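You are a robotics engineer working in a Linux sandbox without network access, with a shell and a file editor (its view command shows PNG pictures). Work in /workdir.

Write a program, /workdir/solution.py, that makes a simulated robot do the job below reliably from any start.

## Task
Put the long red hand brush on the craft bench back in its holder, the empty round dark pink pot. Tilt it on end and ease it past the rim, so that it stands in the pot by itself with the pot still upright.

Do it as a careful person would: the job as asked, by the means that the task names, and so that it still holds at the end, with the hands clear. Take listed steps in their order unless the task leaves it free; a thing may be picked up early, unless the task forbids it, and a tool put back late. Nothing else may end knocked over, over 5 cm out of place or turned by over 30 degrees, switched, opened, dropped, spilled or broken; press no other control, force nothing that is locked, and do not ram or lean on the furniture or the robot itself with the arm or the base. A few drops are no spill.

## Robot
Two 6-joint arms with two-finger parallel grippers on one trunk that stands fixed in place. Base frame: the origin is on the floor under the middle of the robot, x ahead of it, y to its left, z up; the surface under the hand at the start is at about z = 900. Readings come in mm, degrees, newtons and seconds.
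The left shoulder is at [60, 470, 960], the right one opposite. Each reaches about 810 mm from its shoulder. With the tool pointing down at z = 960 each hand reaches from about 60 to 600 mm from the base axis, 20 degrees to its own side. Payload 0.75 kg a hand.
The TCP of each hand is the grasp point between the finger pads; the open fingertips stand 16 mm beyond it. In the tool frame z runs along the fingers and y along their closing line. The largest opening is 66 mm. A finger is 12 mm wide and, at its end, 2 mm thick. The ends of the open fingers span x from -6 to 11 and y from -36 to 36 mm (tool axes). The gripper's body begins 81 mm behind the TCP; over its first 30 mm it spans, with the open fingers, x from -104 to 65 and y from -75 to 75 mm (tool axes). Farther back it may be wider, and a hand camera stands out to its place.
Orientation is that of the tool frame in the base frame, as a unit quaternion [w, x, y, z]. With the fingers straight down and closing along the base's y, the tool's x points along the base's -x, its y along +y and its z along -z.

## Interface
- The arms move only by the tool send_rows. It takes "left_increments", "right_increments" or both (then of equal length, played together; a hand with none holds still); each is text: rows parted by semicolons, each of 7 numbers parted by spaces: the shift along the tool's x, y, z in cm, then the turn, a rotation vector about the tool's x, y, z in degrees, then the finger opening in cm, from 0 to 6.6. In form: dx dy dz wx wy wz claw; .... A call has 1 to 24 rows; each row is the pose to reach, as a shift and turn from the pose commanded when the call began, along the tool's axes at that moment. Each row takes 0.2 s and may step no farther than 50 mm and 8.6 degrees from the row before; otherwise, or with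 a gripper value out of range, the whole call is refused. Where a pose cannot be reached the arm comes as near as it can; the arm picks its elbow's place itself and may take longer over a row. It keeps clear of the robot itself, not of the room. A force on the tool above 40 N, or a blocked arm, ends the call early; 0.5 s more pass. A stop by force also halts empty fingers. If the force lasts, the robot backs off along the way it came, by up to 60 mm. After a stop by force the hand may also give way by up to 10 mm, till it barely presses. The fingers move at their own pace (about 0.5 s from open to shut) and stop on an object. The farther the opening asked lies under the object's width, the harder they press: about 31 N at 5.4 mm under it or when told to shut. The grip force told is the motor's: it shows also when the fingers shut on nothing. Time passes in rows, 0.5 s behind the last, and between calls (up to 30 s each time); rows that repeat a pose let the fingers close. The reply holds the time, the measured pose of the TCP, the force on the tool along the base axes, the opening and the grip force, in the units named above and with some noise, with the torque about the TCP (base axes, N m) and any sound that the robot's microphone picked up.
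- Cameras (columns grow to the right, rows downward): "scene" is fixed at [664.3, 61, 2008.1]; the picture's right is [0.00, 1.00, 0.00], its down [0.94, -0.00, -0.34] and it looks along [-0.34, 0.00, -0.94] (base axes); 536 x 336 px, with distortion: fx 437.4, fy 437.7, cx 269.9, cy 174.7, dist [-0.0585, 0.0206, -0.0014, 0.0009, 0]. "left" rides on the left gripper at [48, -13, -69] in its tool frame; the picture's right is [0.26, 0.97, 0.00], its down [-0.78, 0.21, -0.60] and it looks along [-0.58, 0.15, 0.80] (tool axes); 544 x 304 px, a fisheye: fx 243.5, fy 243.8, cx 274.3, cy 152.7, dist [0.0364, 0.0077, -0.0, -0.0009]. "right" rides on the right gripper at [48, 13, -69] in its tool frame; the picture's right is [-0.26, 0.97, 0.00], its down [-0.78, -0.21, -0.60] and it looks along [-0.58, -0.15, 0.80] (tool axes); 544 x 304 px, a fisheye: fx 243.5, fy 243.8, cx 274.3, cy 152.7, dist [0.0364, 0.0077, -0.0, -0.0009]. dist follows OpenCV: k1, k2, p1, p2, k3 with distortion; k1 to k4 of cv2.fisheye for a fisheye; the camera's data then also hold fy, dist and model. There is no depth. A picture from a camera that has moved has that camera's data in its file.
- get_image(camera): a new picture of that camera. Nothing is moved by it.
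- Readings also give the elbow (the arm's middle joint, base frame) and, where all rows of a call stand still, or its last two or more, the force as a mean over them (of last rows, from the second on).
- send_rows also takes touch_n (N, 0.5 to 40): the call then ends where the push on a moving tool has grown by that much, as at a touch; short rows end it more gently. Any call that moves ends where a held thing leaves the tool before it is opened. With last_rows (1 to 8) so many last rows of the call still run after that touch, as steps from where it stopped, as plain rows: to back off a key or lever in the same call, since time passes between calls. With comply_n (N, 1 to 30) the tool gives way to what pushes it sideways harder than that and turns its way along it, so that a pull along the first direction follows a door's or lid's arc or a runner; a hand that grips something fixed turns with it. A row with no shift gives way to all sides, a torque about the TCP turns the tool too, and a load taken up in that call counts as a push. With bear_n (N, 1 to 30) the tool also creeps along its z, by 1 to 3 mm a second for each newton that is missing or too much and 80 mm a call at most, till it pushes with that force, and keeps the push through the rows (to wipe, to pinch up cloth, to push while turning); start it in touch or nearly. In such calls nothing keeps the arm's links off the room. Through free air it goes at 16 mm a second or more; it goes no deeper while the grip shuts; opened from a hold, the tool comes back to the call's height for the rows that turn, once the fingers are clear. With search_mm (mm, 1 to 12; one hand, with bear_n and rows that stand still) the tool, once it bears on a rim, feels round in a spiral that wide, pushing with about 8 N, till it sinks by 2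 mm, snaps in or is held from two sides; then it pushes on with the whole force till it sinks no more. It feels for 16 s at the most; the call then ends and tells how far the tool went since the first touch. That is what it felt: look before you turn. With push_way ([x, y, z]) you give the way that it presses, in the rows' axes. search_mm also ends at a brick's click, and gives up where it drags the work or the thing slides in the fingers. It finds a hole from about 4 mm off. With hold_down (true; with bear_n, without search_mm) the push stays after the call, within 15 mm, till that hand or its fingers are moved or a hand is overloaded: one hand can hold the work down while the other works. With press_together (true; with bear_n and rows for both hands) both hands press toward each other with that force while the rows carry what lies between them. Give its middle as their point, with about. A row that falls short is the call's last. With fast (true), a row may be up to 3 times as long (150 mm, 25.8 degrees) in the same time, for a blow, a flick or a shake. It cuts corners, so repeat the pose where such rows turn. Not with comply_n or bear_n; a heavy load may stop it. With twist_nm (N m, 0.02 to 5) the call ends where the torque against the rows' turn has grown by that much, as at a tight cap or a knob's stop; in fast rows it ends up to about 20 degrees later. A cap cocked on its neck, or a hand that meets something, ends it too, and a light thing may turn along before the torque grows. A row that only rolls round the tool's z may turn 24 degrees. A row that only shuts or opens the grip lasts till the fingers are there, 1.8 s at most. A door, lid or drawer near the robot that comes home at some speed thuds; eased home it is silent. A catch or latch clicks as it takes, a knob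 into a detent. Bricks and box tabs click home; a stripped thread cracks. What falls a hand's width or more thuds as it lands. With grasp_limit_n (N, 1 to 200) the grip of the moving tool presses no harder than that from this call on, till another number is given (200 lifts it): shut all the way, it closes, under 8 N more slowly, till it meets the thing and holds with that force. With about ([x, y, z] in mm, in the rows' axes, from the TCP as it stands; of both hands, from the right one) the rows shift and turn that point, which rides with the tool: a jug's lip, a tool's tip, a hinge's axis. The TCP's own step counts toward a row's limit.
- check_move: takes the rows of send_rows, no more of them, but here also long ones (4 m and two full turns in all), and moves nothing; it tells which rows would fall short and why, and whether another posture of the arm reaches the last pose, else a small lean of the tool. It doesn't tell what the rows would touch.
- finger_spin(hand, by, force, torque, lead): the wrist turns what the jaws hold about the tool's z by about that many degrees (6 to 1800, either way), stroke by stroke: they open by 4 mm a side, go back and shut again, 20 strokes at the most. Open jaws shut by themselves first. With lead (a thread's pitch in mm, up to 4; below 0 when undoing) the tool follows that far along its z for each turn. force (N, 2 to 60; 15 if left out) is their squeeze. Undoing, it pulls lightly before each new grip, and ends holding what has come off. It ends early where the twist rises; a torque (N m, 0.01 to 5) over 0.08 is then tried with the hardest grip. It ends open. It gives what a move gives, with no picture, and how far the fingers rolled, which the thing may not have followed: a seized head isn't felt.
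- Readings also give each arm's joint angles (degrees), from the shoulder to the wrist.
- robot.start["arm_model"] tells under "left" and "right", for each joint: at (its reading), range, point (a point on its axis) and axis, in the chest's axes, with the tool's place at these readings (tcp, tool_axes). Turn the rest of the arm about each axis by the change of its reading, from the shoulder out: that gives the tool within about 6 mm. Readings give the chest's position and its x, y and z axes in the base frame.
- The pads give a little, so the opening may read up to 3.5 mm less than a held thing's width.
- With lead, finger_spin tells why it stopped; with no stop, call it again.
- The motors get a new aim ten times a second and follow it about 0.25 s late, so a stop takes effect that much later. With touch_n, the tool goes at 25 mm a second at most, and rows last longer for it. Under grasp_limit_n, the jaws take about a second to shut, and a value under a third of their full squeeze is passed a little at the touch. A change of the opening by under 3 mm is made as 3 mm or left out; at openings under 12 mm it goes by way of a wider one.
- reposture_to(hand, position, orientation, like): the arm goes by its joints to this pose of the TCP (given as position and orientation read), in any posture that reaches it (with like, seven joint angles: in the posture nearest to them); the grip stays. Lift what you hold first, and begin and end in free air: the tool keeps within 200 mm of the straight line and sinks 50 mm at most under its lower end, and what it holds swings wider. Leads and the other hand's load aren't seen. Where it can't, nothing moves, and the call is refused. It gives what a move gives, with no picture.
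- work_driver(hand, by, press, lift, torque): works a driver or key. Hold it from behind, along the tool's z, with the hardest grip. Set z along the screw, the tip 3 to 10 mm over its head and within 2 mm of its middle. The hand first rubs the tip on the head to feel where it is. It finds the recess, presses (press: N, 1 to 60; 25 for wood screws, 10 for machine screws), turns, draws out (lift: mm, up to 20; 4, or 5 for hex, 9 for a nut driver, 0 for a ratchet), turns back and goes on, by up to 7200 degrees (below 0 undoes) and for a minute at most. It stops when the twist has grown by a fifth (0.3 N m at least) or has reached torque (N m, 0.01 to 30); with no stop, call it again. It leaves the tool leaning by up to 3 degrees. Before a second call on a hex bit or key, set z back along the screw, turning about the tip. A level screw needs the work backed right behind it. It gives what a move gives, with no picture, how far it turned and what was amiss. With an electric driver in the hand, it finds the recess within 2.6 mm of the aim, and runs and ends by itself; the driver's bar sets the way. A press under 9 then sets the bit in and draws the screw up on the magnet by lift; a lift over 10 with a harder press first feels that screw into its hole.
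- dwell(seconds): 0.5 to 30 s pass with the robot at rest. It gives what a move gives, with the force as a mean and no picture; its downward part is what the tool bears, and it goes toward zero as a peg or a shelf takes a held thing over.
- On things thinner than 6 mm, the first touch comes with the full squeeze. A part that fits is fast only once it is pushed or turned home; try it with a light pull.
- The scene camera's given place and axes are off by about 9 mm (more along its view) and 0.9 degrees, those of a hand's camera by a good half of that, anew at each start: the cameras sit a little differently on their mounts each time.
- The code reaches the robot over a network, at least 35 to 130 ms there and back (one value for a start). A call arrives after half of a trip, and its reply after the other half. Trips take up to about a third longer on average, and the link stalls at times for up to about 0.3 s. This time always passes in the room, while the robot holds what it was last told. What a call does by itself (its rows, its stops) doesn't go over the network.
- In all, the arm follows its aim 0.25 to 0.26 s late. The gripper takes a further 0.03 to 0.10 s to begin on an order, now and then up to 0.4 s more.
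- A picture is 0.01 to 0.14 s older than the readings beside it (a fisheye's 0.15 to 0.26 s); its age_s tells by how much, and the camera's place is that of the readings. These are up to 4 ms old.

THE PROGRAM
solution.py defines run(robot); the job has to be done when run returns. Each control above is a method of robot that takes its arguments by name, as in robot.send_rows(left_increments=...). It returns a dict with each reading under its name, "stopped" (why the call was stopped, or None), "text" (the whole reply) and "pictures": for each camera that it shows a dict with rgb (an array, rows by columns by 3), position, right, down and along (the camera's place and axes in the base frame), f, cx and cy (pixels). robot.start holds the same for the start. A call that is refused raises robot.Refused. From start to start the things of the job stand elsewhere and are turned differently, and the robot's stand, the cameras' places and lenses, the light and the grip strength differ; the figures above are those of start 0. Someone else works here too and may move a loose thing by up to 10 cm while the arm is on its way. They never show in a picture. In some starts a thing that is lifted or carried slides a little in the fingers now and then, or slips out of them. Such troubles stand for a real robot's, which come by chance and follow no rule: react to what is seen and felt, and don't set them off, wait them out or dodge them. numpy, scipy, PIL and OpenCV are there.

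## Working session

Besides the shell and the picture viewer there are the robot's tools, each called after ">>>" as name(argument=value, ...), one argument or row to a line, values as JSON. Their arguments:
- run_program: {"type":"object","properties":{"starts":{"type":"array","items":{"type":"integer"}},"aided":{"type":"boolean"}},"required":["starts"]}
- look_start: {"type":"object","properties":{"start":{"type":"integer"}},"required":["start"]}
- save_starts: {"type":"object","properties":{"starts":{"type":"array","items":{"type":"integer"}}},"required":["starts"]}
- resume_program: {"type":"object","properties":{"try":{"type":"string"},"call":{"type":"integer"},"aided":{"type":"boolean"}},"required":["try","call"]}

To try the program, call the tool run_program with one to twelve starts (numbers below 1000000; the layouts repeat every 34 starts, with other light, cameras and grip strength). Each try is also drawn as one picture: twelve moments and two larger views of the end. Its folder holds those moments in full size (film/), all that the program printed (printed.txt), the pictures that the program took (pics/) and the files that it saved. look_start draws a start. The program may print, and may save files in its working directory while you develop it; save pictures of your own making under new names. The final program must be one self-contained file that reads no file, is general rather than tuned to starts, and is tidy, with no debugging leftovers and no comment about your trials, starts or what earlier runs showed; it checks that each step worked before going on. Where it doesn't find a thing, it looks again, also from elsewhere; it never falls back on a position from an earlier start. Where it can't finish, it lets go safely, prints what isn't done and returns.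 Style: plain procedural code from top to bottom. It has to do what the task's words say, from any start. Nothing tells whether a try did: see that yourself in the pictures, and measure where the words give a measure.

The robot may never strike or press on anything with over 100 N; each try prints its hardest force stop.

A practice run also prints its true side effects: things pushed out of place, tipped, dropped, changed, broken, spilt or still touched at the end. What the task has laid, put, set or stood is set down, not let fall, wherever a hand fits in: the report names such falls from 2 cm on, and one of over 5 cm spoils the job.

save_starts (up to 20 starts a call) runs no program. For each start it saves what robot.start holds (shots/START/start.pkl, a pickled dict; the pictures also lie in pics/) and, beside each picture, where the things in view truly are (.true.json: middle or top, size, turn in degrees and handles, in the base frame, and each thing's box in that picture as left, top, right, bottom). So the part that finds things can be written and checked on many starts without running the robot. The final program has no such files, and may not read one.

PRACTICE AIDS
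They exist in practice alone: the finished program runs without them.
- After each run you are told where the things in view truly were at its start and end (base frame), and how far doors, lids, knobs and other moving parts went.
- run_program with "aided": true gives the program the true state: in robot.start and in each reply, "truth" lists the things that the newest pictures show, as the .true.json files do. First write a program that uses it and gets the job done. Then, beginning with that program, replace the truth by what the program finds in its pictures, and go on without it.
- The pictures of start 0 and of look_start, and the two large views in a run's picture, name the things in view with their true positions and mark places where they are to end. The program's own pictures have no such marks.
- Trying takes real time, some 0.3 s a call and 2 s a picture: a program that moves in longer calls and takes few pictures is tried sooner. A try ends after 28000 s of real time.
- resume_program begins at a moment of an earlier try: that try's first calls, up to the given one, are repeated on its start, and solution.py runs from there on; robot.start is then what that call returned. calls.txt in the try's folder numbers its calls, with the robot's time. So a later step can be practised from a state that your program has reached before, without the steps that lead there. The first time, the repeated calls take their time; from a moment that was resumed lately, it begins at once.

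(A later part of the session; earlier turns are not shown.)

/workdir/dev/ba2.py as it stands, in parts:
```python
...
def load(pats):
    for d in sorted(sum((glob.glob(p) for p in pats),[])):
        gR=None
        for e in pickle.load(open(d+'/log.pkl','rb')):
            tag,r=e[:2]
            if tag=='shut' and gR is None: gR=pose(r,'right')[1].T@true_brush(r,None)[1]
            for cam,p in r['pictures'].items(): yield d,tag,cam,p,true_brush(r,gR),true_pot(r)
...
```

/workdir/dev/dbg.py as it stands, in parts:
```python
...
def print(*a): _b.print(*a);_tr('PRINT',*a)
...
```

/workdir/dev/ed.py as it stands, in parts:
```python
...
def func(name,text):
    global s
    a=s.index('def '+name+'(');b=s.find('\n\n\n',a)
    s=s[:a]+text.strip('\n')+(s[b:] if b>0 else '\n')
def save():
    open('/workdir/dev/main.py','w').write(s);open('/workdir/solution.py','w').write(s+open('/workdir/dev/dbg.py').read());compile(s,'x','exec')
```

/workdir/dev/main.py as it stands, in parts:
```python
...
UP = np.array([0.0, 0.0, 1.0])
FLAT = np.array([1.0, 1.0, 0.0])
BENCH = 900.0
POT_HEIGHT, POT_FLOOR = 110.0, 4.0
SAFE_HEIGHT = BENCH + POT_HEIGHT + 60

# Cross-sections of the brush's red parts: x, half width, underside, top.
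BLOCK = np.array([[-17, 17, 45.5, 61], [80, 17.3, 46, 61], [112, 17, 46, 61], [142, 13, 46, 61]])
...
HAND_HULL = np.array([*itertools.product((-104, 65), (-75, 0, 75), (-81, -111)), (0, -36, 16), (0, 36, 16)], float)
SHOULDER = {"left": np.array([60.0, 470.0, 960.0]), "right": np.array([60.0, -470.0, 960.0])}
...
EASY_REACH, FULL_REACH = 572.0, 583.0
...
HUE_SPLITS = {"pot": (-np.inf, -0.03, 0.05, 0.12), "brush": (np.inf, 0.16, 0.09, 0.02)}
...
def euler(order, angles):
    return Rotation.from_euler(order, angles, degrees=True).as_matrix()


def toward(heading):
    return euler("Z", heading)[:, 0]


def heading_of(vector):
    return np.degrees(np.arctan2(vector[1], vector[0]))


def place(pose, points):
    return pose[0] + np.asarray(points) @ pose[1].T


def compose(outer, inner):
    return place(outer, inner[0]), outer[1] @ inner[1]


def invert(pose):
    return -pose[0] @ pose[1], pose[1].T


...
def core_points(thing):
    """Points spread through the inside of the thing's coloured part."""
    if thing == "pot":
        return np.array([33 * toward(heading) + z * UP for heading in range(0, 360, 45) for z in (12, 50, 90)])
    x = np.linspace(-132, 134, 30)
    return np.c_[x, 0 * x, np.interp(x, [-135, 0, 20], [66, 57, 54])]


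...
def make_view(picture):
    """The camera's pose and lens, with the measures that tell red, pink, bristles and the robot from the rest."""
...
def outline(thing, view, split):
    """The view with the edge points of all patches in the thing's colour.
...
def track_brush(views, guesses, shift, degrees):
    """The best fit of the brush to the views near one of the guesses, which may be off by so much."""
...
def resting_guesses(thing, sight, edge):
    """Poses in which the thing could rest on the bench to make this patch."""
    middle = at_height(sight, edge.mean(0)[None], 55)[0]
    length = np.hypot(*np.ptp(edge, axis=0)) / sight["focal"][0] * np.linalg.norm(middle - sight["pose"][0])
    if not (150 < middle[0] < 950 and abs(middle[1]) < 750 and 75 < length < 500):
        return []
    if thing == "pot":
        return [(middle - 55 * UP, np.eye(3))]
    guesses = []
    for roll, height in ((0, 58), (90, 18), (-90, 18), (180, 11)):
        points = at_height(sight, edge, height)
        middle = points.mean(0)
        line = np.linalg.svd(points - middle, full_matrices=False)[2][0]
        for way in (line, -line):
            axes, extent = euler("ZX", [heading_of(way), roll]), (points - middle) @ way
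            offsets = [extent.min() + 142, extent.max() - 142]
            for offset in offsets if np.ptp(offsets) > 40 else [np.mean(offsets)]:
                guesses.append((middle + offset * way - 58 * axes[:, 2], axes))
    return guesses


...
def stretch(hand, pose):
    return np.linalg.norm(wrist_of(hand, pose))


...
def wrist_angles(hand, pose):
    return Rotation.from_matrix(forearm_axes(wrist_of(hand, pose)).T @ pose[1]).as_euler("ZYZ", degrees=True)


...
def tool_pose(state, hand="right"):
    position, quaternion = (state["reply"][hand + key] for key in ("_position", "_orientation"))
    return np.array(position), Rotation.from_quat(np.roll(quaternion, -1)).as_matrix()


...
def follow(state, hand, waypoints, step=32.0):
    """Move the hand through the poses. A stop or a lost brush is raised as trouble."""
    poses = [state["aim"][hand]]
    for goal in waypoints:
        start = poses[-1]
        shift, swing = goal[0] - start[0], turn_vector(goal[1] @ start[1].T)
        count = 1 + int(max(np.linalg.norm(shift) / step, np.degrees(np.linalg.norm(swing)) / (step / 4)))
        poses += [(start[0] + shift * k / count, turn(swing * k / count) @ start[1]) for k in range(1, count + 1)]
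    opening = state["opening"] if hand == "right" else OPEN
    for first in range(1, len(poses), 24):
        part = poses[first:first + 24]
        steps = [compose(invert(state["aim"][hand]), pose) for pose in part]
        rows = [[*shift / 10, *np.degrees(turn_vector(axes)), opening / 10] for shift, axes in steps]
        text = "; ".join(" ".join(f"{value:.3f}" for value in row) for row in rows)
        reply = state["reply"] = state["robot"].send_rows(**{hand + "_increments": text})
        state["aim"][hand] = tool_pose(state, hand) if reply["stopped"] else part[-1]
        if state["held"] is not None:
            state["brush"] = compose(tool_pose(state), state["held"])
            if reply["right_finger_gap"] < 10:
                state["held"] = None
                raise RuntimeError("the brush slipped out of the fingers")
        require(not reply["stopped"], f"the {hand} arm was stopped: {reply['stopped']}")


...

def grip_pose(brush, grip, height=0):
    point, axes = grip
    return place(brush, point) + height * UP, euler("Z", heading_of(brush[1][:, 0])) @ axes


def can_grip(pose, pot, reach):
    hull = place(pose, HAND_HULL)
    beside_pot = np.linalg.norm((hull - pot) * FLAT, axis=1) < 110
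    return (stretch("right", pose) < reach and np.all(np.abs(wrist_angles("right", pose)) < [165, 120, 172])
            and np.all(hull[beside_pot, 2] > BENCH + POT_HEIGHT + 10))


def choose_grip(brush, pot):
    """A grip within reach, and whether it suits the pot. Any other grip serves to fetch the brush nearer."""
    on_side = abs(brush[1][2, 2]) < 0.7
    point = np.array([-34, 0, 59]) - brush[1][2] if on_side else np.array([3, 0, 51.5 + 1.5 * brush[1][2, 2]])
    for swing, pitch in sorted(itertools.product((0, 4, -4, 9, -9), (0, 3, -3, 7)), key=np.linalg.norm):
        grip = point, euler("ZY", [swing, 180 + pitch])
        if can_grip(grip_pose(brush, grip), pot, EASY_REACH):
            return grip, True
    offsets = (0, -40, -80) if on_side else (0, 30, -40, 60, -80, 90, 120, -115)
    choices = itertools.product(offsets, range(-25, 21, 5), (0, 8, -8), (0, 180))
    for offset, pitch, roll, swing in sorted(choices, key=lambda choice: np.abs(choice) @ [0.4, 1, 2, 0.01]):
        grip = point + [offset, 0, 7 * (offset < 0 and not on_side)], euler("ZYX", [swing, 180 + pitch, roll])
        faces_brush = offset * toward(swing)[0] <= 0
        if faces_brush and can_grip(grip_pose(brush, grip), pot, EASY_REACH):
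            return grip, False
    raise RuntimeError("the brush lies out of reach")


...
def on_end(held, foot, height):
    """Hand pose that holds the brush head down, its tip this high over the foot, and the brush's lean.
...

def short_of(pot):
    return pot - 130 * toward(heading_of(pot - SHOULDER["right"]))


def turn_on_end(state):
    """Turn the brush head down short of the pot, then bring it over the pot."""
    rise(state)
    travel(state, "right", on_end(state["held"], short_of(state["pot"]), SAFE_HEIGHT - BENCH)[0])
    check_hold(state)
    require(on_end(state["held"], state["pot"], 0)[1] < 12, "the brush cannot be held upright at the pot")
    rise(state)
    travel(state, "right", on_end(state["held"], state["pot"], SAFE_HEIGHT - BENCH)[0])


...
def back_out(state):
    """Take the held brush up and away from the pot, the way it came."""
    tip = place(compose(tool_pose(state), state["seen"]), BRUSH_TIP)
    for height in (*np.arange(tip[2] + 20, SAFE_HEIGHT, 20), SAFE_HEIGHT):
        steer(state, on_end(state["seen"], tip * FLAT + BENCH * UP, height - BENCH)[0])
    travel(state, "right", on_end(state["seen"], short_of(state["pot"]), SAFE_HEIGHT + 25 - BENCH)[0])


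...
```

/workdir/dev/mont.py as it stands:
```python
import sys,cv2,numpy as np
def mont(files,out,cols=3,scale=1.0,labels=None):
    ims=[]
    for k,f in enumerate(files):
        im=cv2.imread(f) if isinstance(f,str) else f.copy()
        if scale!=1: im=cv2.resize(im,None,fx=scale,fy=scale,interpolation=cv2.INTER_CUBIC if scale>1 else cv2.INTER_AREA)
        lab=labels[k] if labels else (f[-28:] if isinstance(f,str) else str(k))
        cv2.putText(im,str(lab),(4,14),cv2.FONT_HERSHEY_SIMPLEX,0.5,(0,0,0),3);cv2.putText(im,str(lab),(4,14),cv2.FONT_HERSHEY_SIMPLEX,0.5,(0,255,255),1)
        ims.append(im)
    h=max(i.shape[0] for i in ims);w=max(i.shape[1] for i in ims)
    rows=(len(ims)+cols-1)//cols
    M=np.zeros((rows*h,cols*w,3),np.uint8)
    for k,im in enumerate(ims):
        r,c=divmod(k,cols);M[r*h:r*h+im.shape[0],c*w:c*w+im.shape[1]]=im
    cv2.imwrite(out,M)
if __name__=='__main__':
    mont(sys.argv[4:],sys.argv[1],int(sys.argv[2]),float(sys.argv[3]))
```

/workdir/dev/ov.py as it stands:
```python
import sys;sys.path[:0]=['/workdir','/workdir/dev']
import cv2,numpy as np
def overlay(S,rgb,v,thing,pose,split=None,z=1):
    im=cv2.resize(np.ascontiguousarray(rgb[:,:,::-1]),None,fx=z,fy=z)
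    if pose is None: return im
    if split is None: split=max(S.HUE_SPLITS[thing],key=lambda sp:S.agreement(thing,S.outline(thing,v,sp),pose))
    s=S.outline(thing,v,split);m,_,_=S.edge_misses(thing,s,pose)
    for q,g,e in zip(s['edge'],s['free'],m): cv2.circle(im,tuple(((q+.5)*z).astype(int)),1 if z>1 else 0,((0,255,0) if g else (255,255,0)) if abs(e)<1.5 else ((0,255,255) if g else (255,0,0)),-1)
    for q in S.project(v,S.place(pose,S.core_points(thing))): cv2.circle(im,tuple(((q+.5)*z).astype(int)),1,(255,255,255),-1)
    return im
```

```bash
cd /workdir; cat > dev/reach2.py <<'E'
import sys,json,glob,pickle;sys.path[:0]=['/workdir/dev']
import numpy as np,main as S
L=[]
for s in range(34):
    f=glob.glob(f'/workdir/shots/{s}/pics/*scene*.true.json')
    T=json.load(open(f[0]));T=T if isinstance(T,list) else T.get('things',T)
    T={t['name']:t for t in T};b=T['hand brush'];p=T['pen pot']
    g=lambda t:np.array(t.get('centre',t.get('middle')),float)
    L.append((g(b),[v for k,v in b.items() if 'turn' in k or 'yaw' in k][0],g(p)*S.FLAT+900*S.UP))
pickle.dump(L,open('/workdir/dev/lay.pkl','wb'))
rg=np.random.default_rng(0)
for roll,h in((0,58),(90,18),(180,11)):
    n=bad=fetch=0;B=[]
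    for c,y,p in L:
        for k in range(4):
            q=c+rg.uniform(40,100)*S.toward(rg.uniform(0,360));ax=S.euler('ZX',[y+rg.uniform(-30,30),roll])
            o=q*S.FLAT+(900+h)*S.UP-58*ax[:,2];n+=1
            try: fetch+=not S.choose_grip((o,ax),p)[1]
            except RuntimeError: bad+=1;B.append((q[:2].round().tolist(),round(S.heading_of(ax[:,0]))))
    print(roll,n,'fetch',fetch,'none',bad,B[:8])
b=(np.array([450,-200,900.]),np.eye(3));g=S.choose_grip(b,L[0][2])[0];held=S.compose(S.invert(S.grip_pose(b,g)),b)
for d in range(680,840,10):
    p=S.SHOULDER['right']*S.FLAT+d*S.toward(55)+900*S.UP
    print(d,[S.on_end(held,p,h)[1] for h in(170,135,70,0)],end='; ')
print();print(sorted({(round(np.linalg.norm((p-S.SHOULDER['right'])[:2])),*p[:2]) for _,_,p in L}))
E
time python dev/reach2.py
```

```text
0 136 fetch 14 none 3 [([660.0, -88.0], -175), ([636.0, -50.0], 161), ([588.0, -183.0], 119)]
90 136 fetch 13 none 8 [([552.0, -75.0], 168), ([698.0, -194.0], 161), ([591.0, -176.0], -155), ([652.0, -66.0], 165), ([403.0, -32.0], -66), ([362.0, -54.0], -63), ([450.0, -19.0], 130), ([610.0, -79.0], 175)]
180 136 fetch 22 none 3 [([502.0, -81.0], 126), ([515.0, -67.0], 120), ([584.0, -35.0], 157)]
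680 [np.float64(0.0), np.float64(0.0), np.float64(0.0), np.float64(0.0)]; 690 [np.float64(0.0), np.float64(0.0), np.float64(0.0), np.float64(0.0)]; 700 [np.float64(0.0), np.float64(0.0), np.float64(0.0), np.float64(0.0)]; 710 [np.float64(0.0), np.float64(0.0), np.float64(0.0), np.float64(0.0)]; 720 [np.float64(1.0), np.float64(0.0), np.float64(0.0), np.float64(0.0)]; 730 [np.float64(3.5), np.float64(0.0), np.float64(0.0), np.float64(0.0)]; 740 [np.float64(6.0), np.float64(2.0), np.float64(0.0), np.float64(0.0)]; 750 [np.float64(8.5), np.float64(5.0), np.float64(0.0), np.float64(0.0)]; 760 [np.float64(11.5), np.float64(7.5), np.float64(2.0), np.float64(0.0)]; 770 [np.float64(15.0), np.float64(11.0), np.float64(5.5), np.float64(0.5)]; 780 [np.float64(18.5), np.float64(14.5), np.float64(9.5), np.float64(6.5)]; 790 [np.float64(23.0), np.float64(18.5), np.float64(14.5), np.float64(16.5)]; 800 [np.float64(28.5), np.float64(23.5), np.float64(21.5), np.float64(29.5)]; 810 [np.float64(29.5), np.float64(29.5), np.float64(29.5), np.float64(29.5)]; 820 [np.float64(29.5), np.float64(29.5), np.float64(29.5), np.float64(29.5)]; 830 [np.float64(29.5), np.float64(29.5), np.float64(29.5), np.float64(29.5)]; 
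[(621, np.float64(400.0), np.float64(50.0)), (650, np.float64(450.0), np.float64(50.0)), (664, np.float64(400.0), np.float64(100.0)), (681, np.float64(500.0), np.float64(50.0)), (691, np.float64(450.0), np.float64(100.0)), (707, np.float64(400.0), np.float64(150.0)), (720, np.float64(500.0), np.float64(100.0)), (732, np.float64(450.0), np.float64(150.0)), (760, np.float64(500.0), np.float64(150.0))]
real	0m0.926s
user	0m1.065s
sys	0m0.036s
```

```bash
cd /workdir; cat > dev/reach3.py <<'E'
import sys,json,glob,pickle,itertools;sys.path[:0]=['/workdir/dev']
import numpy as np,main as S
L=pickle.load(open('/workdir/dev/lay.pkl','rb'))
rg=np.random.default_rng(0)
for roll,h in((0,58),(90,18),(180,11)):
    n=bad=fetch=0;B=[]
    for c,y,p in L:
        for k in range(20):
            q=c+rg.uniform(40,100)*S.toward(rg.uniform(0,360));ax=S.euler('ZX',[y+rg.uniform(-30,30),roll])
            o=q*S.FLAT+(900+h)*S.UP-58*ax[:,2]
            pts=S.place((o,ax),S.core_points('brush'))
            if np.linalg.norm((pts-p)[:,:2],axis=1).min()<75: continue
            n+=1
            try: fetch+=not S.choose_grip((o,ax),p)[1]
            except RuntimeError:
                bad+=1
                try: S.choose_grip((o,ax),p+[0,900,0]);why='pot'
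                except RuntimeError: why='arm'
                g=S.grip_pose((o,ax),(np.array([60,0,53]),S.euler('Y',180)))
                B.append((why,q[:2].round().tolist(),round(S.heading_of(ax[:,0])),p[:2].tolist(),round(S.stretch('right',g)),S.wrist_angles('right',g).round().tolist()))
    print(roll,n,'fetch',fetch,'none',bad);[print('   ',b) for b in B[:14]]
E
time python dev/reach3.py; python - <<'E'
import pickle
d=pickle.load(open('/workdir/shots/0/start.pkl','rb'));print([(j.get('name'),j['range']) for j in d['arm_model']['right']['joints']] if 'joints' in d['arm_model']['right'] else d['arm_model']['right'])
E
```

```text
0 655 fetch 81 none 9
    ('arm', [613.0, -122.0], -87, [450.0, 100.0], 655, [-0.0, 107.0, 115.0])
    ('pot', [559.0, -76.0], 178, [450.0, 50.0], 622, [0.0, 108.0, -135.0])
    ('pot', [586.0, -111.0], 158, [450.0, 50.0], 636, [0.0, 108.0, -119.0])
    ('pot', [687.0, -96.0], -179, [450.0, 50.0], 705, [0.0, 106.0, -148.0])
    ('arm', [435.0, -23.0], 138, [450.0, 150.0], 619, [0.0, 108.0, -82.0])
    ('arm', [497.0, -82.0], 126, [450.0, 150.0], 623, [0.0, 108.0, -79.0])
    ('arm', [504.0, -96.0], 135, [450.0, 150.0], 610, [-0.0, 108.0, -89.0])
    ('arm', [554.0, -138.0], -49, [500.0, 100.0], 636, [-0.0, 108.0, 77.0])
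    ('pot', [548.0, -32.0], 172, [450.0, 100.0], 648, [0.0, 107.0, -126.0])
90 654 fetch 56 none 34
    ('arm', [554.0, -111.0], -97, [450.0, 100.0], 597, [0.0, 95.0, 128.0])
    ('arm', [612.0, -178.0], -136, [450.0, 100.0], 590, [0.0, 92.0, 162.0])
    ('arm', [592.0, -158.0], -98, [450.0, 100.0], 607, [0.0, 105.0, 123.0])
    ('arm', [634.0, -222.0], -116, [450.0, 100.0], 605, [-0.0, 102.0, 135.0])
    ('arm', [582.0, -121.0], -113, [450.0, 100.0], 603, [0.0, 99.0, 143.0])
    ('arm', [607.0, -152.0], -86, [450.0, 100.0], 633, [0.0, 104.0, 111.0])
    ('arm', [634.0, -211.0], -168, [450.0, 50.0], 592, [0.0, 93.0, -167.0])
    ('arm', [686.0, -157.0], -161, [450.0, 50.0], 659, [0.0, 104.0, -172.0])
    ('arm', [606.0, -63.0], -143, [450.0, 50.0], 641, [0.0, 104.0, 179.0])
    ('arm', [581.0, -85.0], -159, [450.0, 50.0], 610, [0.0, 105.0, -163.0])
    ('arm', [684.0, -70.0], 160, [450.0, 50.0], 719, [0.0, 103.0, -124.0])
    ('arm', [692.0, -137.0], -162, [450.0, 50.0], 673, [0.0, 104.0, -170.0])
    ('arm', [553.0, -112.0], -154, [450.0, 50.0], 571, [0.0, 86.0, -169.0])
    ('arm', [593.0, -167.0], -153, [450.0, 50.0], 575, [0.0, 87.0, -177.0])
180 664 fetch 105 none 15
    ('arm', [621.0, -192.0], -83, [450.0, 100.0], 628, [-0.0, 104.0, 104.0])
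    ('arm', [669.0, -97.0], 167, [450.0, 50.0], 690, [0.0, 103.0, -132.0])
    ('pot', [598.0, -86.0], -177, [450.0, 50.0], 631, [0.0, 104.0, -144.0])
    ('pot', [657.0, -45.0], -167, [450.0, 50.0], 696, [0.0, 103.0, -155.0])
    ('arm', [638.0, -46.0], 172, [450.0, 50.0], 692, [0.0, 103.0, -133.0])
    ('pot', [546.0, -83.0], 180, [450.0, 50.0], 597, [0.0, 95.0, -138.0])
    ('pot', [537.0, -107.0], 167, [450.0, 50.0], 585, [0.0, 90.0, -125.0])
    ('arm', [604.0, -231.0], 122, [450.0, 50.0], 609, [0.0, 105.0, -92.0])
    ('arm', [591.0, -176.0], 119, [450.0, 50.0], 629, [0.0, 104.0, -85.0])
    ('arm', [619.0, -253.0], 113, [450.0, 100.0], 621, [0.0, 105.0, -86.0])
    ('arm', [439.0, -13.0], 135, [450.0, 150.0], 621, [0.0, 105.0, -79.0])
    ('arm', [550.0, -132.0], -50, [500.0, 100.0], 625, [-0.0, 104.0, 79.0])
    ('pot', [522.0, -52.0], 164, [450.0, 100.0], 613, [0.0, 105.0, -117.0])
    ('pot', [578.0, -85.0], 162, [450.0, 100.0], 632, [0.0, 104.0, -121.0])
{'at': [49.16, 6.4, 0.0, 54.58, 0.13, 119.61, 49.16], 'range': [[-175.0, 175.0], [-104.0, 70.0], [0.0, 0.0], [2.0, 178.0], [-175.0, 175.0], [-105.0, 126.0], [-175.0, 175.0]], 'point': [[60.0, -470.0, -48.0], [60.0, -470.0, 0.0], [60.0, -470.0, 0.0], [120.6, -399.9, 291.5], [234.9, -267.6, 388.5], [292.1, -201.5, 437.0], [291.3, -202.2, 332.3]], 'axis': [[0.0, 0.0, 1.0], [-0.7566, 0.6539, 0.0], [0.0, 0.0, 0.0], [-0.7566, 0.6539, 0.0], [0.5718, 0.6616, 0.4851], [-0.7572, 0.6531, 0.0019], [-0.0081, -0.0065, -0.9999]], 'slides': [False, False, False, False, False, False, False], 'tcp': [290.6, -202.8, 237.3], 'tool_axes': [[-1.0, -0.0004, 0.0073], [-0.0004, 1.0, -0.0065], [-0.0073, -0.0065, -1.0]]}
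real	0m3.643s
user	0m3.775s
sys	0m0.060s
```

```bash
cd /workdir; python - <<'E'
import sys;sys.path.insert(0,'dev');from ed import *
rep("range(-25, 21, 5), (0, 8, -8), (0, 180))","range(-35, 21, 5), range(-20, 21, 4), (0, 180))")
save()
E
python dev/reach3.py; cat dev/ev8.py; ls dev
```

```text
0 655 fetch 90 none 0
90 654 fetch 79 none 11
    ('arm', [686.0, -157.0], -161, [450.0, 50.0], 659, [0.0, 104.0, -172.0])
    ('arm', [606.0, -63.0], -143, [450.0, 50.0], 641, [0.0, 104.0, 179.0])
    ('arm', [684.0, -70.0], 160, [450.0, 50.0], 719, [0.0, 103.0, -124.0])
    ('arm', [692.0, -137.0], -162, [450.0, 50.0], 673, [0.0, 104.0, -170.0])
    ('arm', [651.0, -57.0], -150, [450.0, 50.0], 680, [0.0, 103.0, -175.0])
    ('arm', [685.0, -111.0], -144, [450.0, 50.0], 681, [0.0, 103.0, 173.0])
    ('arm', [660.0, -171.0], -170, [450.0, 50.0], 632, [0.0, 104.0, -162.0])
    ('arm', [677.0, -109.0], -168, [450.0, 50.0], 675, [0.0, 104.0, -160.0])
    ('pot', [395.0, -16.0], -54, [400.0, 100.0], 576, [-0.0, 88.0, 101.0])
    ('pot', [545.0, -48.0], 162, [450.0, 100.0], 630, [0.0, 105.0, -116.0])
    ('arm', [572.0, -57.0], -158, [450.0, 100.0], 620, [0.0, 105.0, -162.0])
180 664 fetch 115 none 5
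    ('pot', [669.0, -97.0], 167, [450.0, 50.0], 690, [0.0, 103.0, -132.0])
    ('pot', [657.0, -45.0], -167, [450.0, 50.0], 696, [0.0, 103.0, -155.0])
    ('pot', [638.0, -46.0], 172, [450.0, 50.0], 692, [0.0, 103.0, -133.0])
    ('pot', [546.0, -83.0], 180, [450.0, 50.0], 597, [0.0, 95.0, -138.0])
    ('pot', [526.0, -33.0], 161, [450.0, 100.0], 632, [0.0, 104.0, -113.0])
import os;os.environ['OMP_NUM_THREADS']=os.environ['OPENBLAS_NUM_THREADS']='1'
from acc import *
for d in sorted(sum((glob.glob('/workdir/runs/'+p) for p in sys.argv[1:]),[])):
    out=[];st=''
    for e in pickle.load(open(d+'/log.pkl','rb')):
        if e[0]=='enter':
            st=e[1]
            if st=='search': best=(0,None)
        if e[0]=='move':
            for t in e[2]['truth']:
                if t['name']=='hand brush': b=t
        if e[0]=='pic' and st in('search','pick_up') and b['tilt']>135 and b['centre'][2]<950 and len(out)<9:
            v=make_view(e[3]['pictures'][e[1]])
            if st=='search':
                if best[0]<0.75: best=best_of([best,locate('brush',v)])
                continue
            l=locate('brush',v,best[1][0]);best=track_brush([v],[best[1]],6,3);p=best[1]
            out.append('%d: L%.2f T%.2f %s'%(e[2],l[0],best[0],((place(p,[0,0,39])-b['centre'])@p[1]).round().astype(int)))
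    print(d[14:],*out,sep=' | ')
acc.py
aided1.py
aided2.py
ba.py
ba2.py
ba3.py
ch.py
col.py
dbg.py
dist.py
ed.py
ev1.py
ev2.py
ev3.py
ev4.py
ev5.py
ev6.py
ev7.py
ev8.py
force.py
hand.py
hook.py
lay.pkl
lib0.py
lib1.py
m1.png
m2.png
main.py
main_v1.py
main_v2.py
main_v3.py
mont.py
ov.py
reach2.py
reach3.py
show.py
slide.py
solution_aided_backup.py
stale.py
t1.py
t2.py
t_find.py
t_hand.py
tr.py
v1.py
v2.py
v3.py
vis.py
zoom.py
```

```bash
cd /workdir/dev; cat acc.py | head -30; cat > t3.py <<'E'
from acc import *
import main as S
from ov import overlay
from mont import mont
L=pickle.load(open('/workdir/runs/015_start10/log.pkl','rb'));P={e[2]:e[3] for e in L if e[0]=='pic'}
print([t for t in P[14]['truth'] if t['name']=='hand brush'])
p=P[14]['pictures']['right'];v=make_view(p);ims=[];labs=[]
for x in (600,620,640,660):
    r=track_brush([v],[(np.array([x,-146,971.]),euler('ZX',[171,180]))],6,3);print(x,r[0],r[1][0]);ims.append(overlay(S,p['rgb'],v,'brush',r[1]));labs.append('%.2f'%r[0])
for split in HUE_SPLITS['brush']:
    s=outline('brush',v,split)
    for n in np.unique(s['patch']):
        for g in resting_guesses('brush',s,s['edge'][s['patch']==n]):
            if g[1][2,2]<-.9 and np.linalg.norm(g[0]-[630,-146,971])<70: print(split,n,g[0].round(),round(heading_of(g[1][:,0])))
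mont(ims,'/workdir/dev/m1.png',2,labels=labs)
E
python t3.py
```

```text
import sys,glob,pickle;sys.path.insert(0,'/workdir/dev')
from main import *
np.set_printoptions(suppress=True,linewidth=200)
def true_brush(r,B):
    b=[t for t in r['truth'] if t['name']=='hand brush'][0];c=np.array(b['centre']);hv=np.array(b['handles'][0])-c
    for _ in range(3):
        v=B@[-84.6,0,24];B=turn(np.cross(v,hv)/np.linalg.norm(v)/np.linalg.norm(hv))@B
    return c-B@[0,0,39],B
if __name__=='__main__':
  for d in sorted(sum((glob.glob('/workdir/runs/'+p) for p in sys.argv[1:]),[])):
    print(d);sc=0
    for e in pickle.load(open(d+'/log.pkl','rb')):
        if e[0]=='move' and any(t['name']=='hand brush' for t in e[2]['truth']): r=e[2]
        if e[0]=='enter': sc=0;ps=[]
        if e[0]=='track_brush': sc=max(sc,e[3][0])
        if e[0]=='locate' and e[1]=='pot': ps.append(round(float(e[3][0]),2))
        if e[0]=='measure':
            pot,b=e[1];b=compose(tool_pose({'reply':r}),b);T=true_brush(r,b[1]);P=np.array([t for t in r['truth'] if t['name']=='pen pot'][0]['centre'])-55*UP
            F=euler('Z',heading_of(pot-SHOULDER['right'])-22).T
            tt=place(T,BRUSH_TIP)-P
            print('  true',(F@tt).round(1),'lean',np.degrees(F@-T[1][:,0])[:2].round(1),'err',(F@(place(b,BRUSH_TIP)-pot-tt)).round(1),np.degrees(F@(T[1][:,0]-b[1][:,0]))[:2].round(1),'sc %.2f'%sc,ps,'poterr',(pot-P)[:2].round())
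[{'name': 'hand brush', 'centre': [640.0, -146.0, 930.0], 'size': [284.0, 36.0, 78.0], 'yaw': 171.0, 'tilt': 177, 'foot_top_z': [883.0, 978.0], 'handles': [[725.0, -159.0, 911.0]]}]
600 0.235193642650335 [ 601.80340286 -142.2814692   977.28243644]
620 0.327006959560189 [ 620.79522765 -145.60929924  973.21735197]
640 0.39994692924159475 [ 639.66102173 -148.6296882   969.22550804]
660 0.3628082705360208 [ 661.23649329 -150.48218168  969.86678656]
```

View /workdir/dev/m1.png

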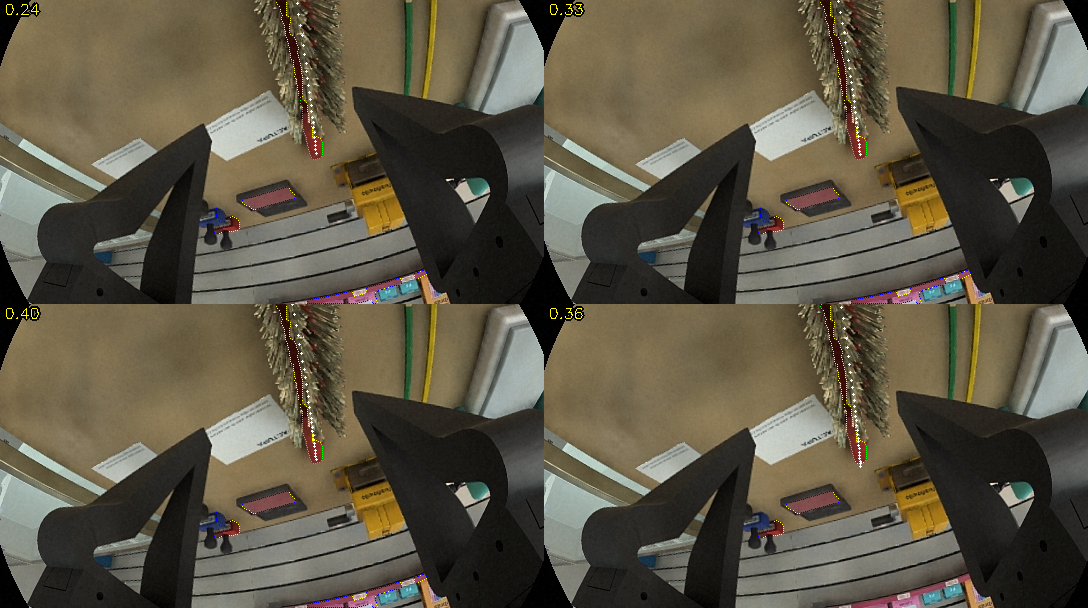

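```bash
cd /workdir; grep -E 'PRINT|choose_grip|> (check_standing|free_hand|back_out|set_down|measure|turn_on_end|let_go)|< (search|measure|sink)' runs/015_start7/trace.txt | cut -c1-130; tail -45 runs/015_start7/trace.txt | cut -c1-130
```

```text
   0.8 < search  [396, 151, 902][0, 0, 0]
   0.8 < search  [403, -202, 896][-155, 1, 0]
   0.8 < choose_grip  [3, 0, 53][180, 0, 180] True
  12.6 < choose_grip  [3, 0, 53][180, 0, 180] True
  29.0 > turn_on_end
  32.0 PRINT DROP turn 3 24 [424.5, -218.2, 1149.0]
  35.9 PRINT Trouble: the brush slipped out of the fingers
  35.9 > free_hand
  35.9 > let_go
  43.2 < search  [395, 151, 902][0, 0, 1]
  43.2 < search  [547, -100, 917][-153, 0, -90]
  43.2 < choose_grip  [-34, 1, 59][0, 25, 180] False
  52.9 < choose_grip  [-34, 1, 59][0, 25, 172] False
  70.4 PRINT Trouble: the brush slipped out of the fingers
  70.4 > free_hand
  70.4 > let_go
  78.8 < search  [396, 151, 902][0, 0, 1]
  78.8 < search  [542, -102, 917][-148, 0, -90]
  78.8 < choose_grip  [-34, 1, 59][0, 25, 180] False
  83.2 PRINT Trouble: the brush lies out of reach
  83.2 > free_hand
  87.7 < search  [396, 151, 902][0, 0, 0]
  87.7 < search  [543, -102, 917][-148, 0, -90]
  87.7 < choose_grip  [-34, 1, 59][0, 25, 180] False
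  92.2 PRINT Trouble: the brush lies out of reach
  92.2 > free_hand
  96.2 < search  [396, 151, 902][0, 0, 1]
  96.2 < search  [542, -102, 917][-148, 0, -90]
  96.2 < choose_grip  [-34, 1, 59][0, 25, 180] False
  99.9 PRINT Trouble: the brush lies out of reach
  99.9 > free_hand
 104.0 < search  [396, 151, 902][0, 0, 0]
 104.0 < search  [542, -102, 917][-147, 0, -90]
 104.0 < choose_grip  [-34, 1, 59][0, 25, 180] False
 108.2 PRINT Trouble: the brush lies out of reach
 108.2 > free_hand
 112.0 < search  [396, 151, 902][0, 0, 0]
 112.0 < search  [542, -102, 918][-148, 0, -90]
 112.0 < choose_grip  [-34, 1, 59][0, 25, 180] False
 116.0 < choose_grip  [-34, 1, 59][0, 25, 180] False
 134.0 > set_down
 137.2 PRINT Trouble: the brush slipped out of the fingers
 137.2 > free_hand
 137.2 > let_go
 145.2 < search  [396, 151, 902][0, 0, 0]
 145.2 < search  [514, -136, 917][-146, 0, -90]
 145.2 < choose_grip  [-34, 1, 59][0, 15, 180] False
 149.8 < choose_grip  [-34, 1, 59][0, 15, 180] False
 169.4 > set_down
 183.3 < sink  True
 183.3 > let_go
 191.2 < search  [406, -308, 917][-155, 0, -90]
 191.2 < choose_grip  [-34, 1, 59][180, -3, 180] True
 200.2 < choose_grip  [-34, 1, 59][-176, 0, -180] True
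 216.2 > turn_on_end
 240.9 > measure
 252.6 < measure  [487.2, 202.6, 1097.4]
 259.3 > measure
 267.9 < measure  [409.0, 149.5, 1037.4]
 279.4 < sink  False
 279.4 > measure
 288.0 < measure  [411.5, 154.0, 975.7]
 298.3 < sink  True
 298.3 > measure
 307.0 < measure  [410.1, 151.8, 912.0]
 307.0 > let_go
 315.4 > free_hand
 315.4 PRINT Not done: the brush does not stand in the pot.
 280.2 < locate pot 0.80 [391, 128, 890][1, 2, 1]
 280.2 < locate pot 0.77 [404, 107, 927][0, 0, -4]
 280.2 < locate pot 0.47 [364, 181, 888][-1, 0, 1]
 285.8   m198 l [128.6, 296.1, 1088.6] [92, -39, 121, -22, 93, 46] F11 66.0 
 288.0   m199 l [132.1, 206.4, 1119.2] [105, -23, 112, -44, 91, 89] F12 66.0 
 288.0 pic 44 left
 288.0 < locate pot 0.76 [434, 174, 910][1, -1, 1]
 288.0 < locate pot 0.41 [545, 171, 900][0, -1, 0]
 288.0 < locate pot 0.70 [408, 177, 877][0, 4, 2]
 288.0 < track_brush  0.57 [389, 176, 1118][44, 88, 99]
 288.0 < measure  [411.5, 154.0, 975.7]
 288.0 > sink
 289.5   m201 r [404.1, 106.5, 1144.5] [66, 32, 48, -36, 45, -132] F29 21.6 
 290.3   m202 r [405.5, 106.9, 1144.7] [66, 33, 48, -36, 44, -132] F7 21.6 
 291.2   m203 r [407.3, 107.3, 1134.2] [66, 33, 48, -36, 44, -131] F5 21.8 
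 291.9   m204 r [407.9, 108.4, 1130.3] [66, 33, 49, -36, 43, -131] F7 21.6 
 292.7   m205 r [408.8, 109.1, 1124.5] [66, 34, 49, -36, 43, -132] F11 21.6 
 293.6   m206 r [409.6, 108.9, 1120.7] [66, 34, 50, -37, 43, -130] F5 21.6 
 294.3   m207 r [408.7, 109.3, 1110.4] [66, 34, 51, -38, 42, -129] F8 21.6 
 295.1   m208 r [407.3, 112.0, 1099.8] [66, 34, 53, -39, 40, -128] F11 21.6 
 295.8   m209 r [407.8, 112.3, 1094.1] [66, 33, 56, -41, 38, -125] F24 21.6 
 296.6   m210 r [407.7, 108.7, 1093.7] [66, 32, 58, -43, 37, -122] F26 21.6 
 297.4   m211 r [406.7, 108.8, 1093.5] [66, 32, 58, -42, 37, -123] F6 21.6 
 298.3   m212 r [406.2, 108.7, 1094.0] [66, 32, 57, -42, 38, -125] F17 21.6 
 298.3 < sink  True
 298.3 > measure
 299.1   m213 l [131.3, 204.6, 1120.6] [106, -23, 112, -44, 91, 89] F3 66.0 
 299.1 pic 45 left
 299.1 < locate pot 0.77 [433, 177, 907][0, -1, 2]
 299.1 < locate pot 0.41 [531, 175, 902][1, -1, 1]
 299.1 < locate pot 0.70 [406, 181, 874][0, 4, 2]
 304.8   m215 l [192.4, 381.3, 1090.9] [6, -49, 125, 22, 92, -41] F6 66.0 
 307.0   m216 l [273.6, 401.1, 1121.7] [-20, -36, 120, 44, 92, -84] F12 66.0 
 307.0 pic 46 left
 307.0 < locate pot 0.80 [396, 126, 895][0, 2, 0]
 307.0 < locate pot 0.76 [409, 105, 931][0, -1, -4]
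 307.0 < locate pot 0.54 [374, 168, 880][0, 1, 2]
 307.0 < track_brush  0.47 [392, 177, 1054][125, 90, 179]
 307.0 < measure  [410.1, 151.8, 912.0]
 307.0 > let_go
 309.0   m218 r [406.8, 109.1, 1095.2] [66, 32, 57, -42, 38, -124] F7 31.7 
 310.4   m219 r [407.0, 109.1, 1095.5] [66, 32, 57, -42, 38, -124] F6 65.6 
 315.4   m220 r [310.8, 34.2, 1176.0] [74, 10, 76, -46, 46, -119] F19 65.6 
 315.4 > free_hand
 315.4 PRINT Not done: the brush does not stand in the pot.
```

```bash
cd /workdir; python - <<'E'
import sys;sys.path.insert(0,'dev');from ed import *
rep('state["brush"] = compose(tool_pose(state), state["held"])','state["brush"] = compose(tool_pose(state), state["seen"])')
rep("75 < length < 500","55 < length < 500")
func('grip_pose','''
def grip_pose(brush, grip, height=0):
    """Hand pose on the way to the grip. Upturned bristles hide the block, so then the way leads over the handle."""
    (point, axes), length = grip, brush[1][:, 0]
    way = UP - length * FLAT if brush[1][2, 2] < -0.7 else UP
    return place(brush, point) + height * way, euler("Z", heading_of(length)) @ axes
''')
func('can_grip','''
def can_grip(pose, pot):
    hull = place(pose, HAND_HULL)
    beside_pot = np.linalg.norm((hull - pot) * FLAT, axis=1) < 100
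    return (stretch("right", pose) < EASY_REACH and np.all(np.abs(wrist_angles("right", pose)) < [165, 120, 172])
            and np.all(hull[:, 2] - BENCH > np.where(beside_pot, POT_HEIGHT + 10, -5)))
''')
rep("if can_grip(grip_pose(brush, grip), pot, EASY_REACH):","if can_grip(grip_pose(brush, grip), pot):")
rep("and can_grip(grip_pose(brush, grip), pot, EASY_REACH):","and can_grip(grip_pose(brush, grip), pot):")
save()
E
grep -h 'choose_grip\|track_brush\|< search' runs/01[457]_*/trace.txt | grep -v choose | awk '{print}' | grep -E '\]\[.*(, -?(8|9)[0-9]\]|, -?1[78][0-9]\])$' | grep track | grep -E ', (9[0-9][0-9]|8[0-9][0-9])\]\[' | head -40; python dev/reach3.py | grep fetch
```

```text
  82.5 < track_brush  0.38 [340, -138, 971][12, 0, -180]
  84.3 < track_brush  0.13 [341, -148, 966][11, 0, 180]
 123.5 < track_brush  0.34 [339, -136, 970][12, 1, -180]
 127.0 < track_brush  0.10 [341, -148, 966][12, 0, 180]
 194.8 < track_brush  0.24 [340, -141, 971][12, 1, -180]
 198.4 < track_brush  0.16 [341, -149, 967][11, 0, 180]
 262.4 < track_brush  0.31 [340, -142, 972][12, 1, -179]
 265.9 < track_brush  0.18 [341, -148, 969][11, 0, -180]
 305.9 < track_brush  0.34 [339, -138, 971][12, 0, -180]
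 309.9 < track_brush  0.13 [340, -148, 966][11, 0, 180]
  67.4 < track_brush  0.70 [401, -282, 924][74, 2, 91]
  70.6 < track_brush  0.63 [397, -282, 922][74, 4, 89]
  74.5 < track_brush  0.63 [396, -282, 921][74, 3, 87]
  63.3 < track_brush  0.33 [520, -308, 972][35, 2, -179]
  65.1 < track_brush  0.32 [519, -306, 974][36, 3, -180]
  68.0 < track_brush  0.34 [519, -305, 976][36, 3, 179]
 160.6 < track_brush  0.34 [531, -288, 971][34, 2, 180]
 162.4 < track_brush  0.35 [530, -286, 973][34, 3, 179]
 164.3 < track_brush  0.35 [531, -285, 976][34, 4, 179]
 205.7 < track_brush  0.32 [515, -321, 972][33, 2, -179]
 207.4 < track_brush  0.31 [513, -318, 974][34, 3, -180]
 208.8 < track_brush  0.37 [514, -317, 975][34, 3, 180]
  85.9 < track_brush  0.31 [457, -337, 971][70, 1, -180]
  87.7 < track_brush  0.30 [457, -338, 971][70, 1, 180]
  89.1 < track_brush  0.31 [457, -337, 972][69, 2, 180]
  82.1 < track_brush  0.07 [480, -127, 919][9, 1, -91]
 125.4 < track_brush  0.08 [479, -126, 924][9, 0, -90]
 163.3 < track_brush  0.07 [477, -124, 922][7, 0, -91]
 201.3 < track_brush  0.09 [480, -123, 922][7, 0, -90]
 239.8 < track_brush  0.09 [478, -123, 919][7, 1, -90]
 246.6 < track_brush  0.10 [475, -125, 920][7, 0, -91]
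 254.8 < track_brush  0.17 [474, -68, 984][-173, 2, -180]
 293.8 < track_brush  0.08 [477, -126, 922][9, 2, -91]
  95.2 < track_brush  0.00 [361, 53, 972][-124, 0, 180]
 133.0 < track_brush  0.19 [90, 24, 917][-59, 1, -90]
 170.2 < track_brush  0.18 [90, 21, 917][-58, 1, -91]
 207.5 < track_brush  0.18 [90, 23, 917][-59, 1, -91]
 244.9 < track_brush  0.19 [87, 20, 917][-58, 1, -91]
 281.4 < track_brush  0.23 [86, 21, 917][-58, 1, -92]
 282.9 < track_brush  0.15 [88, 22, 918][-59, 1, -91]
0 655 fetch 90 none 0
90 654 fetch 73 none 13
180 664 fetch 108 none 3
```

```bash
cd /workdir; python - <<'E'
import sys;sys.path.insert(0,'dev');from ed import *
rep("axis=1) < 100\n    return (stretch","axis=1) < 110\n    return (stretch")
func('short_of','')
rep('\n\n\n\n\n\ndef turn_on_end','\n\n\ndef turn_on_end')
rep('on_end(state["held"], short_of(state["pot"]), SAFE','on_end(state["held"], state["pot"] + BESIDE_POT, SAFE')
rep('on_end(state["seen"], short_of(state["pot"]), SAFE','on_end(state["seen"], state["pot"] + BESIDE_POT, SAFE')
rep('SAFE_HEIGHT = BENCH + POT_HEIGHT + 60\n','SAFE_HEIGHT = BENCH + POT_HEIGHT + 60\nBESIDE_POT = np.array([0.0, -190.0, 0.0])\n')
rep('head down short of the pot','head down beside the pot')
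save()
E
cat > dev/tilt.py <<'E'

# dev only: the first pick-up uses one of the most tilted fetch grips
import random as _rd
_cg=choose_grip;_G={}
def choose_grip(brush,pot):
    if ('enter','set_down') in [e for e in _LOG if e[0]=='enter']: return _cg(brush,pot)
    for _ in range(3000):
        if 'g' in _G: break
        o=_rd.choice((0,30,-40,60,-80,90,120,-115));p=_rd.choice((-35,-30,0,20));r=_rd.choice((-20,-16,16,20));sw=_rd.choice((0,180))
        g=np.array([3+o,0,53+7*(o<0)]),euler('ZYX',[sw,180+p,r])
        up=(g[0],euler('ZY',[sw,180]))
        if o*toward(sw)[0]<=0 and can_grip(grip_pose(brush,g),pot) and stretch('right',grip_pose(brush,g))<stretch('right',grip_pose(brush,up))-50: _G['g']=g;print('TILT',o,p,r,sw)
    return _G['g'],False
E
cat dev/main.py dev/dbg.py dev/tilt.py > solution.py; grep -n "short_of" solution.py
```

```text
(no output)
```

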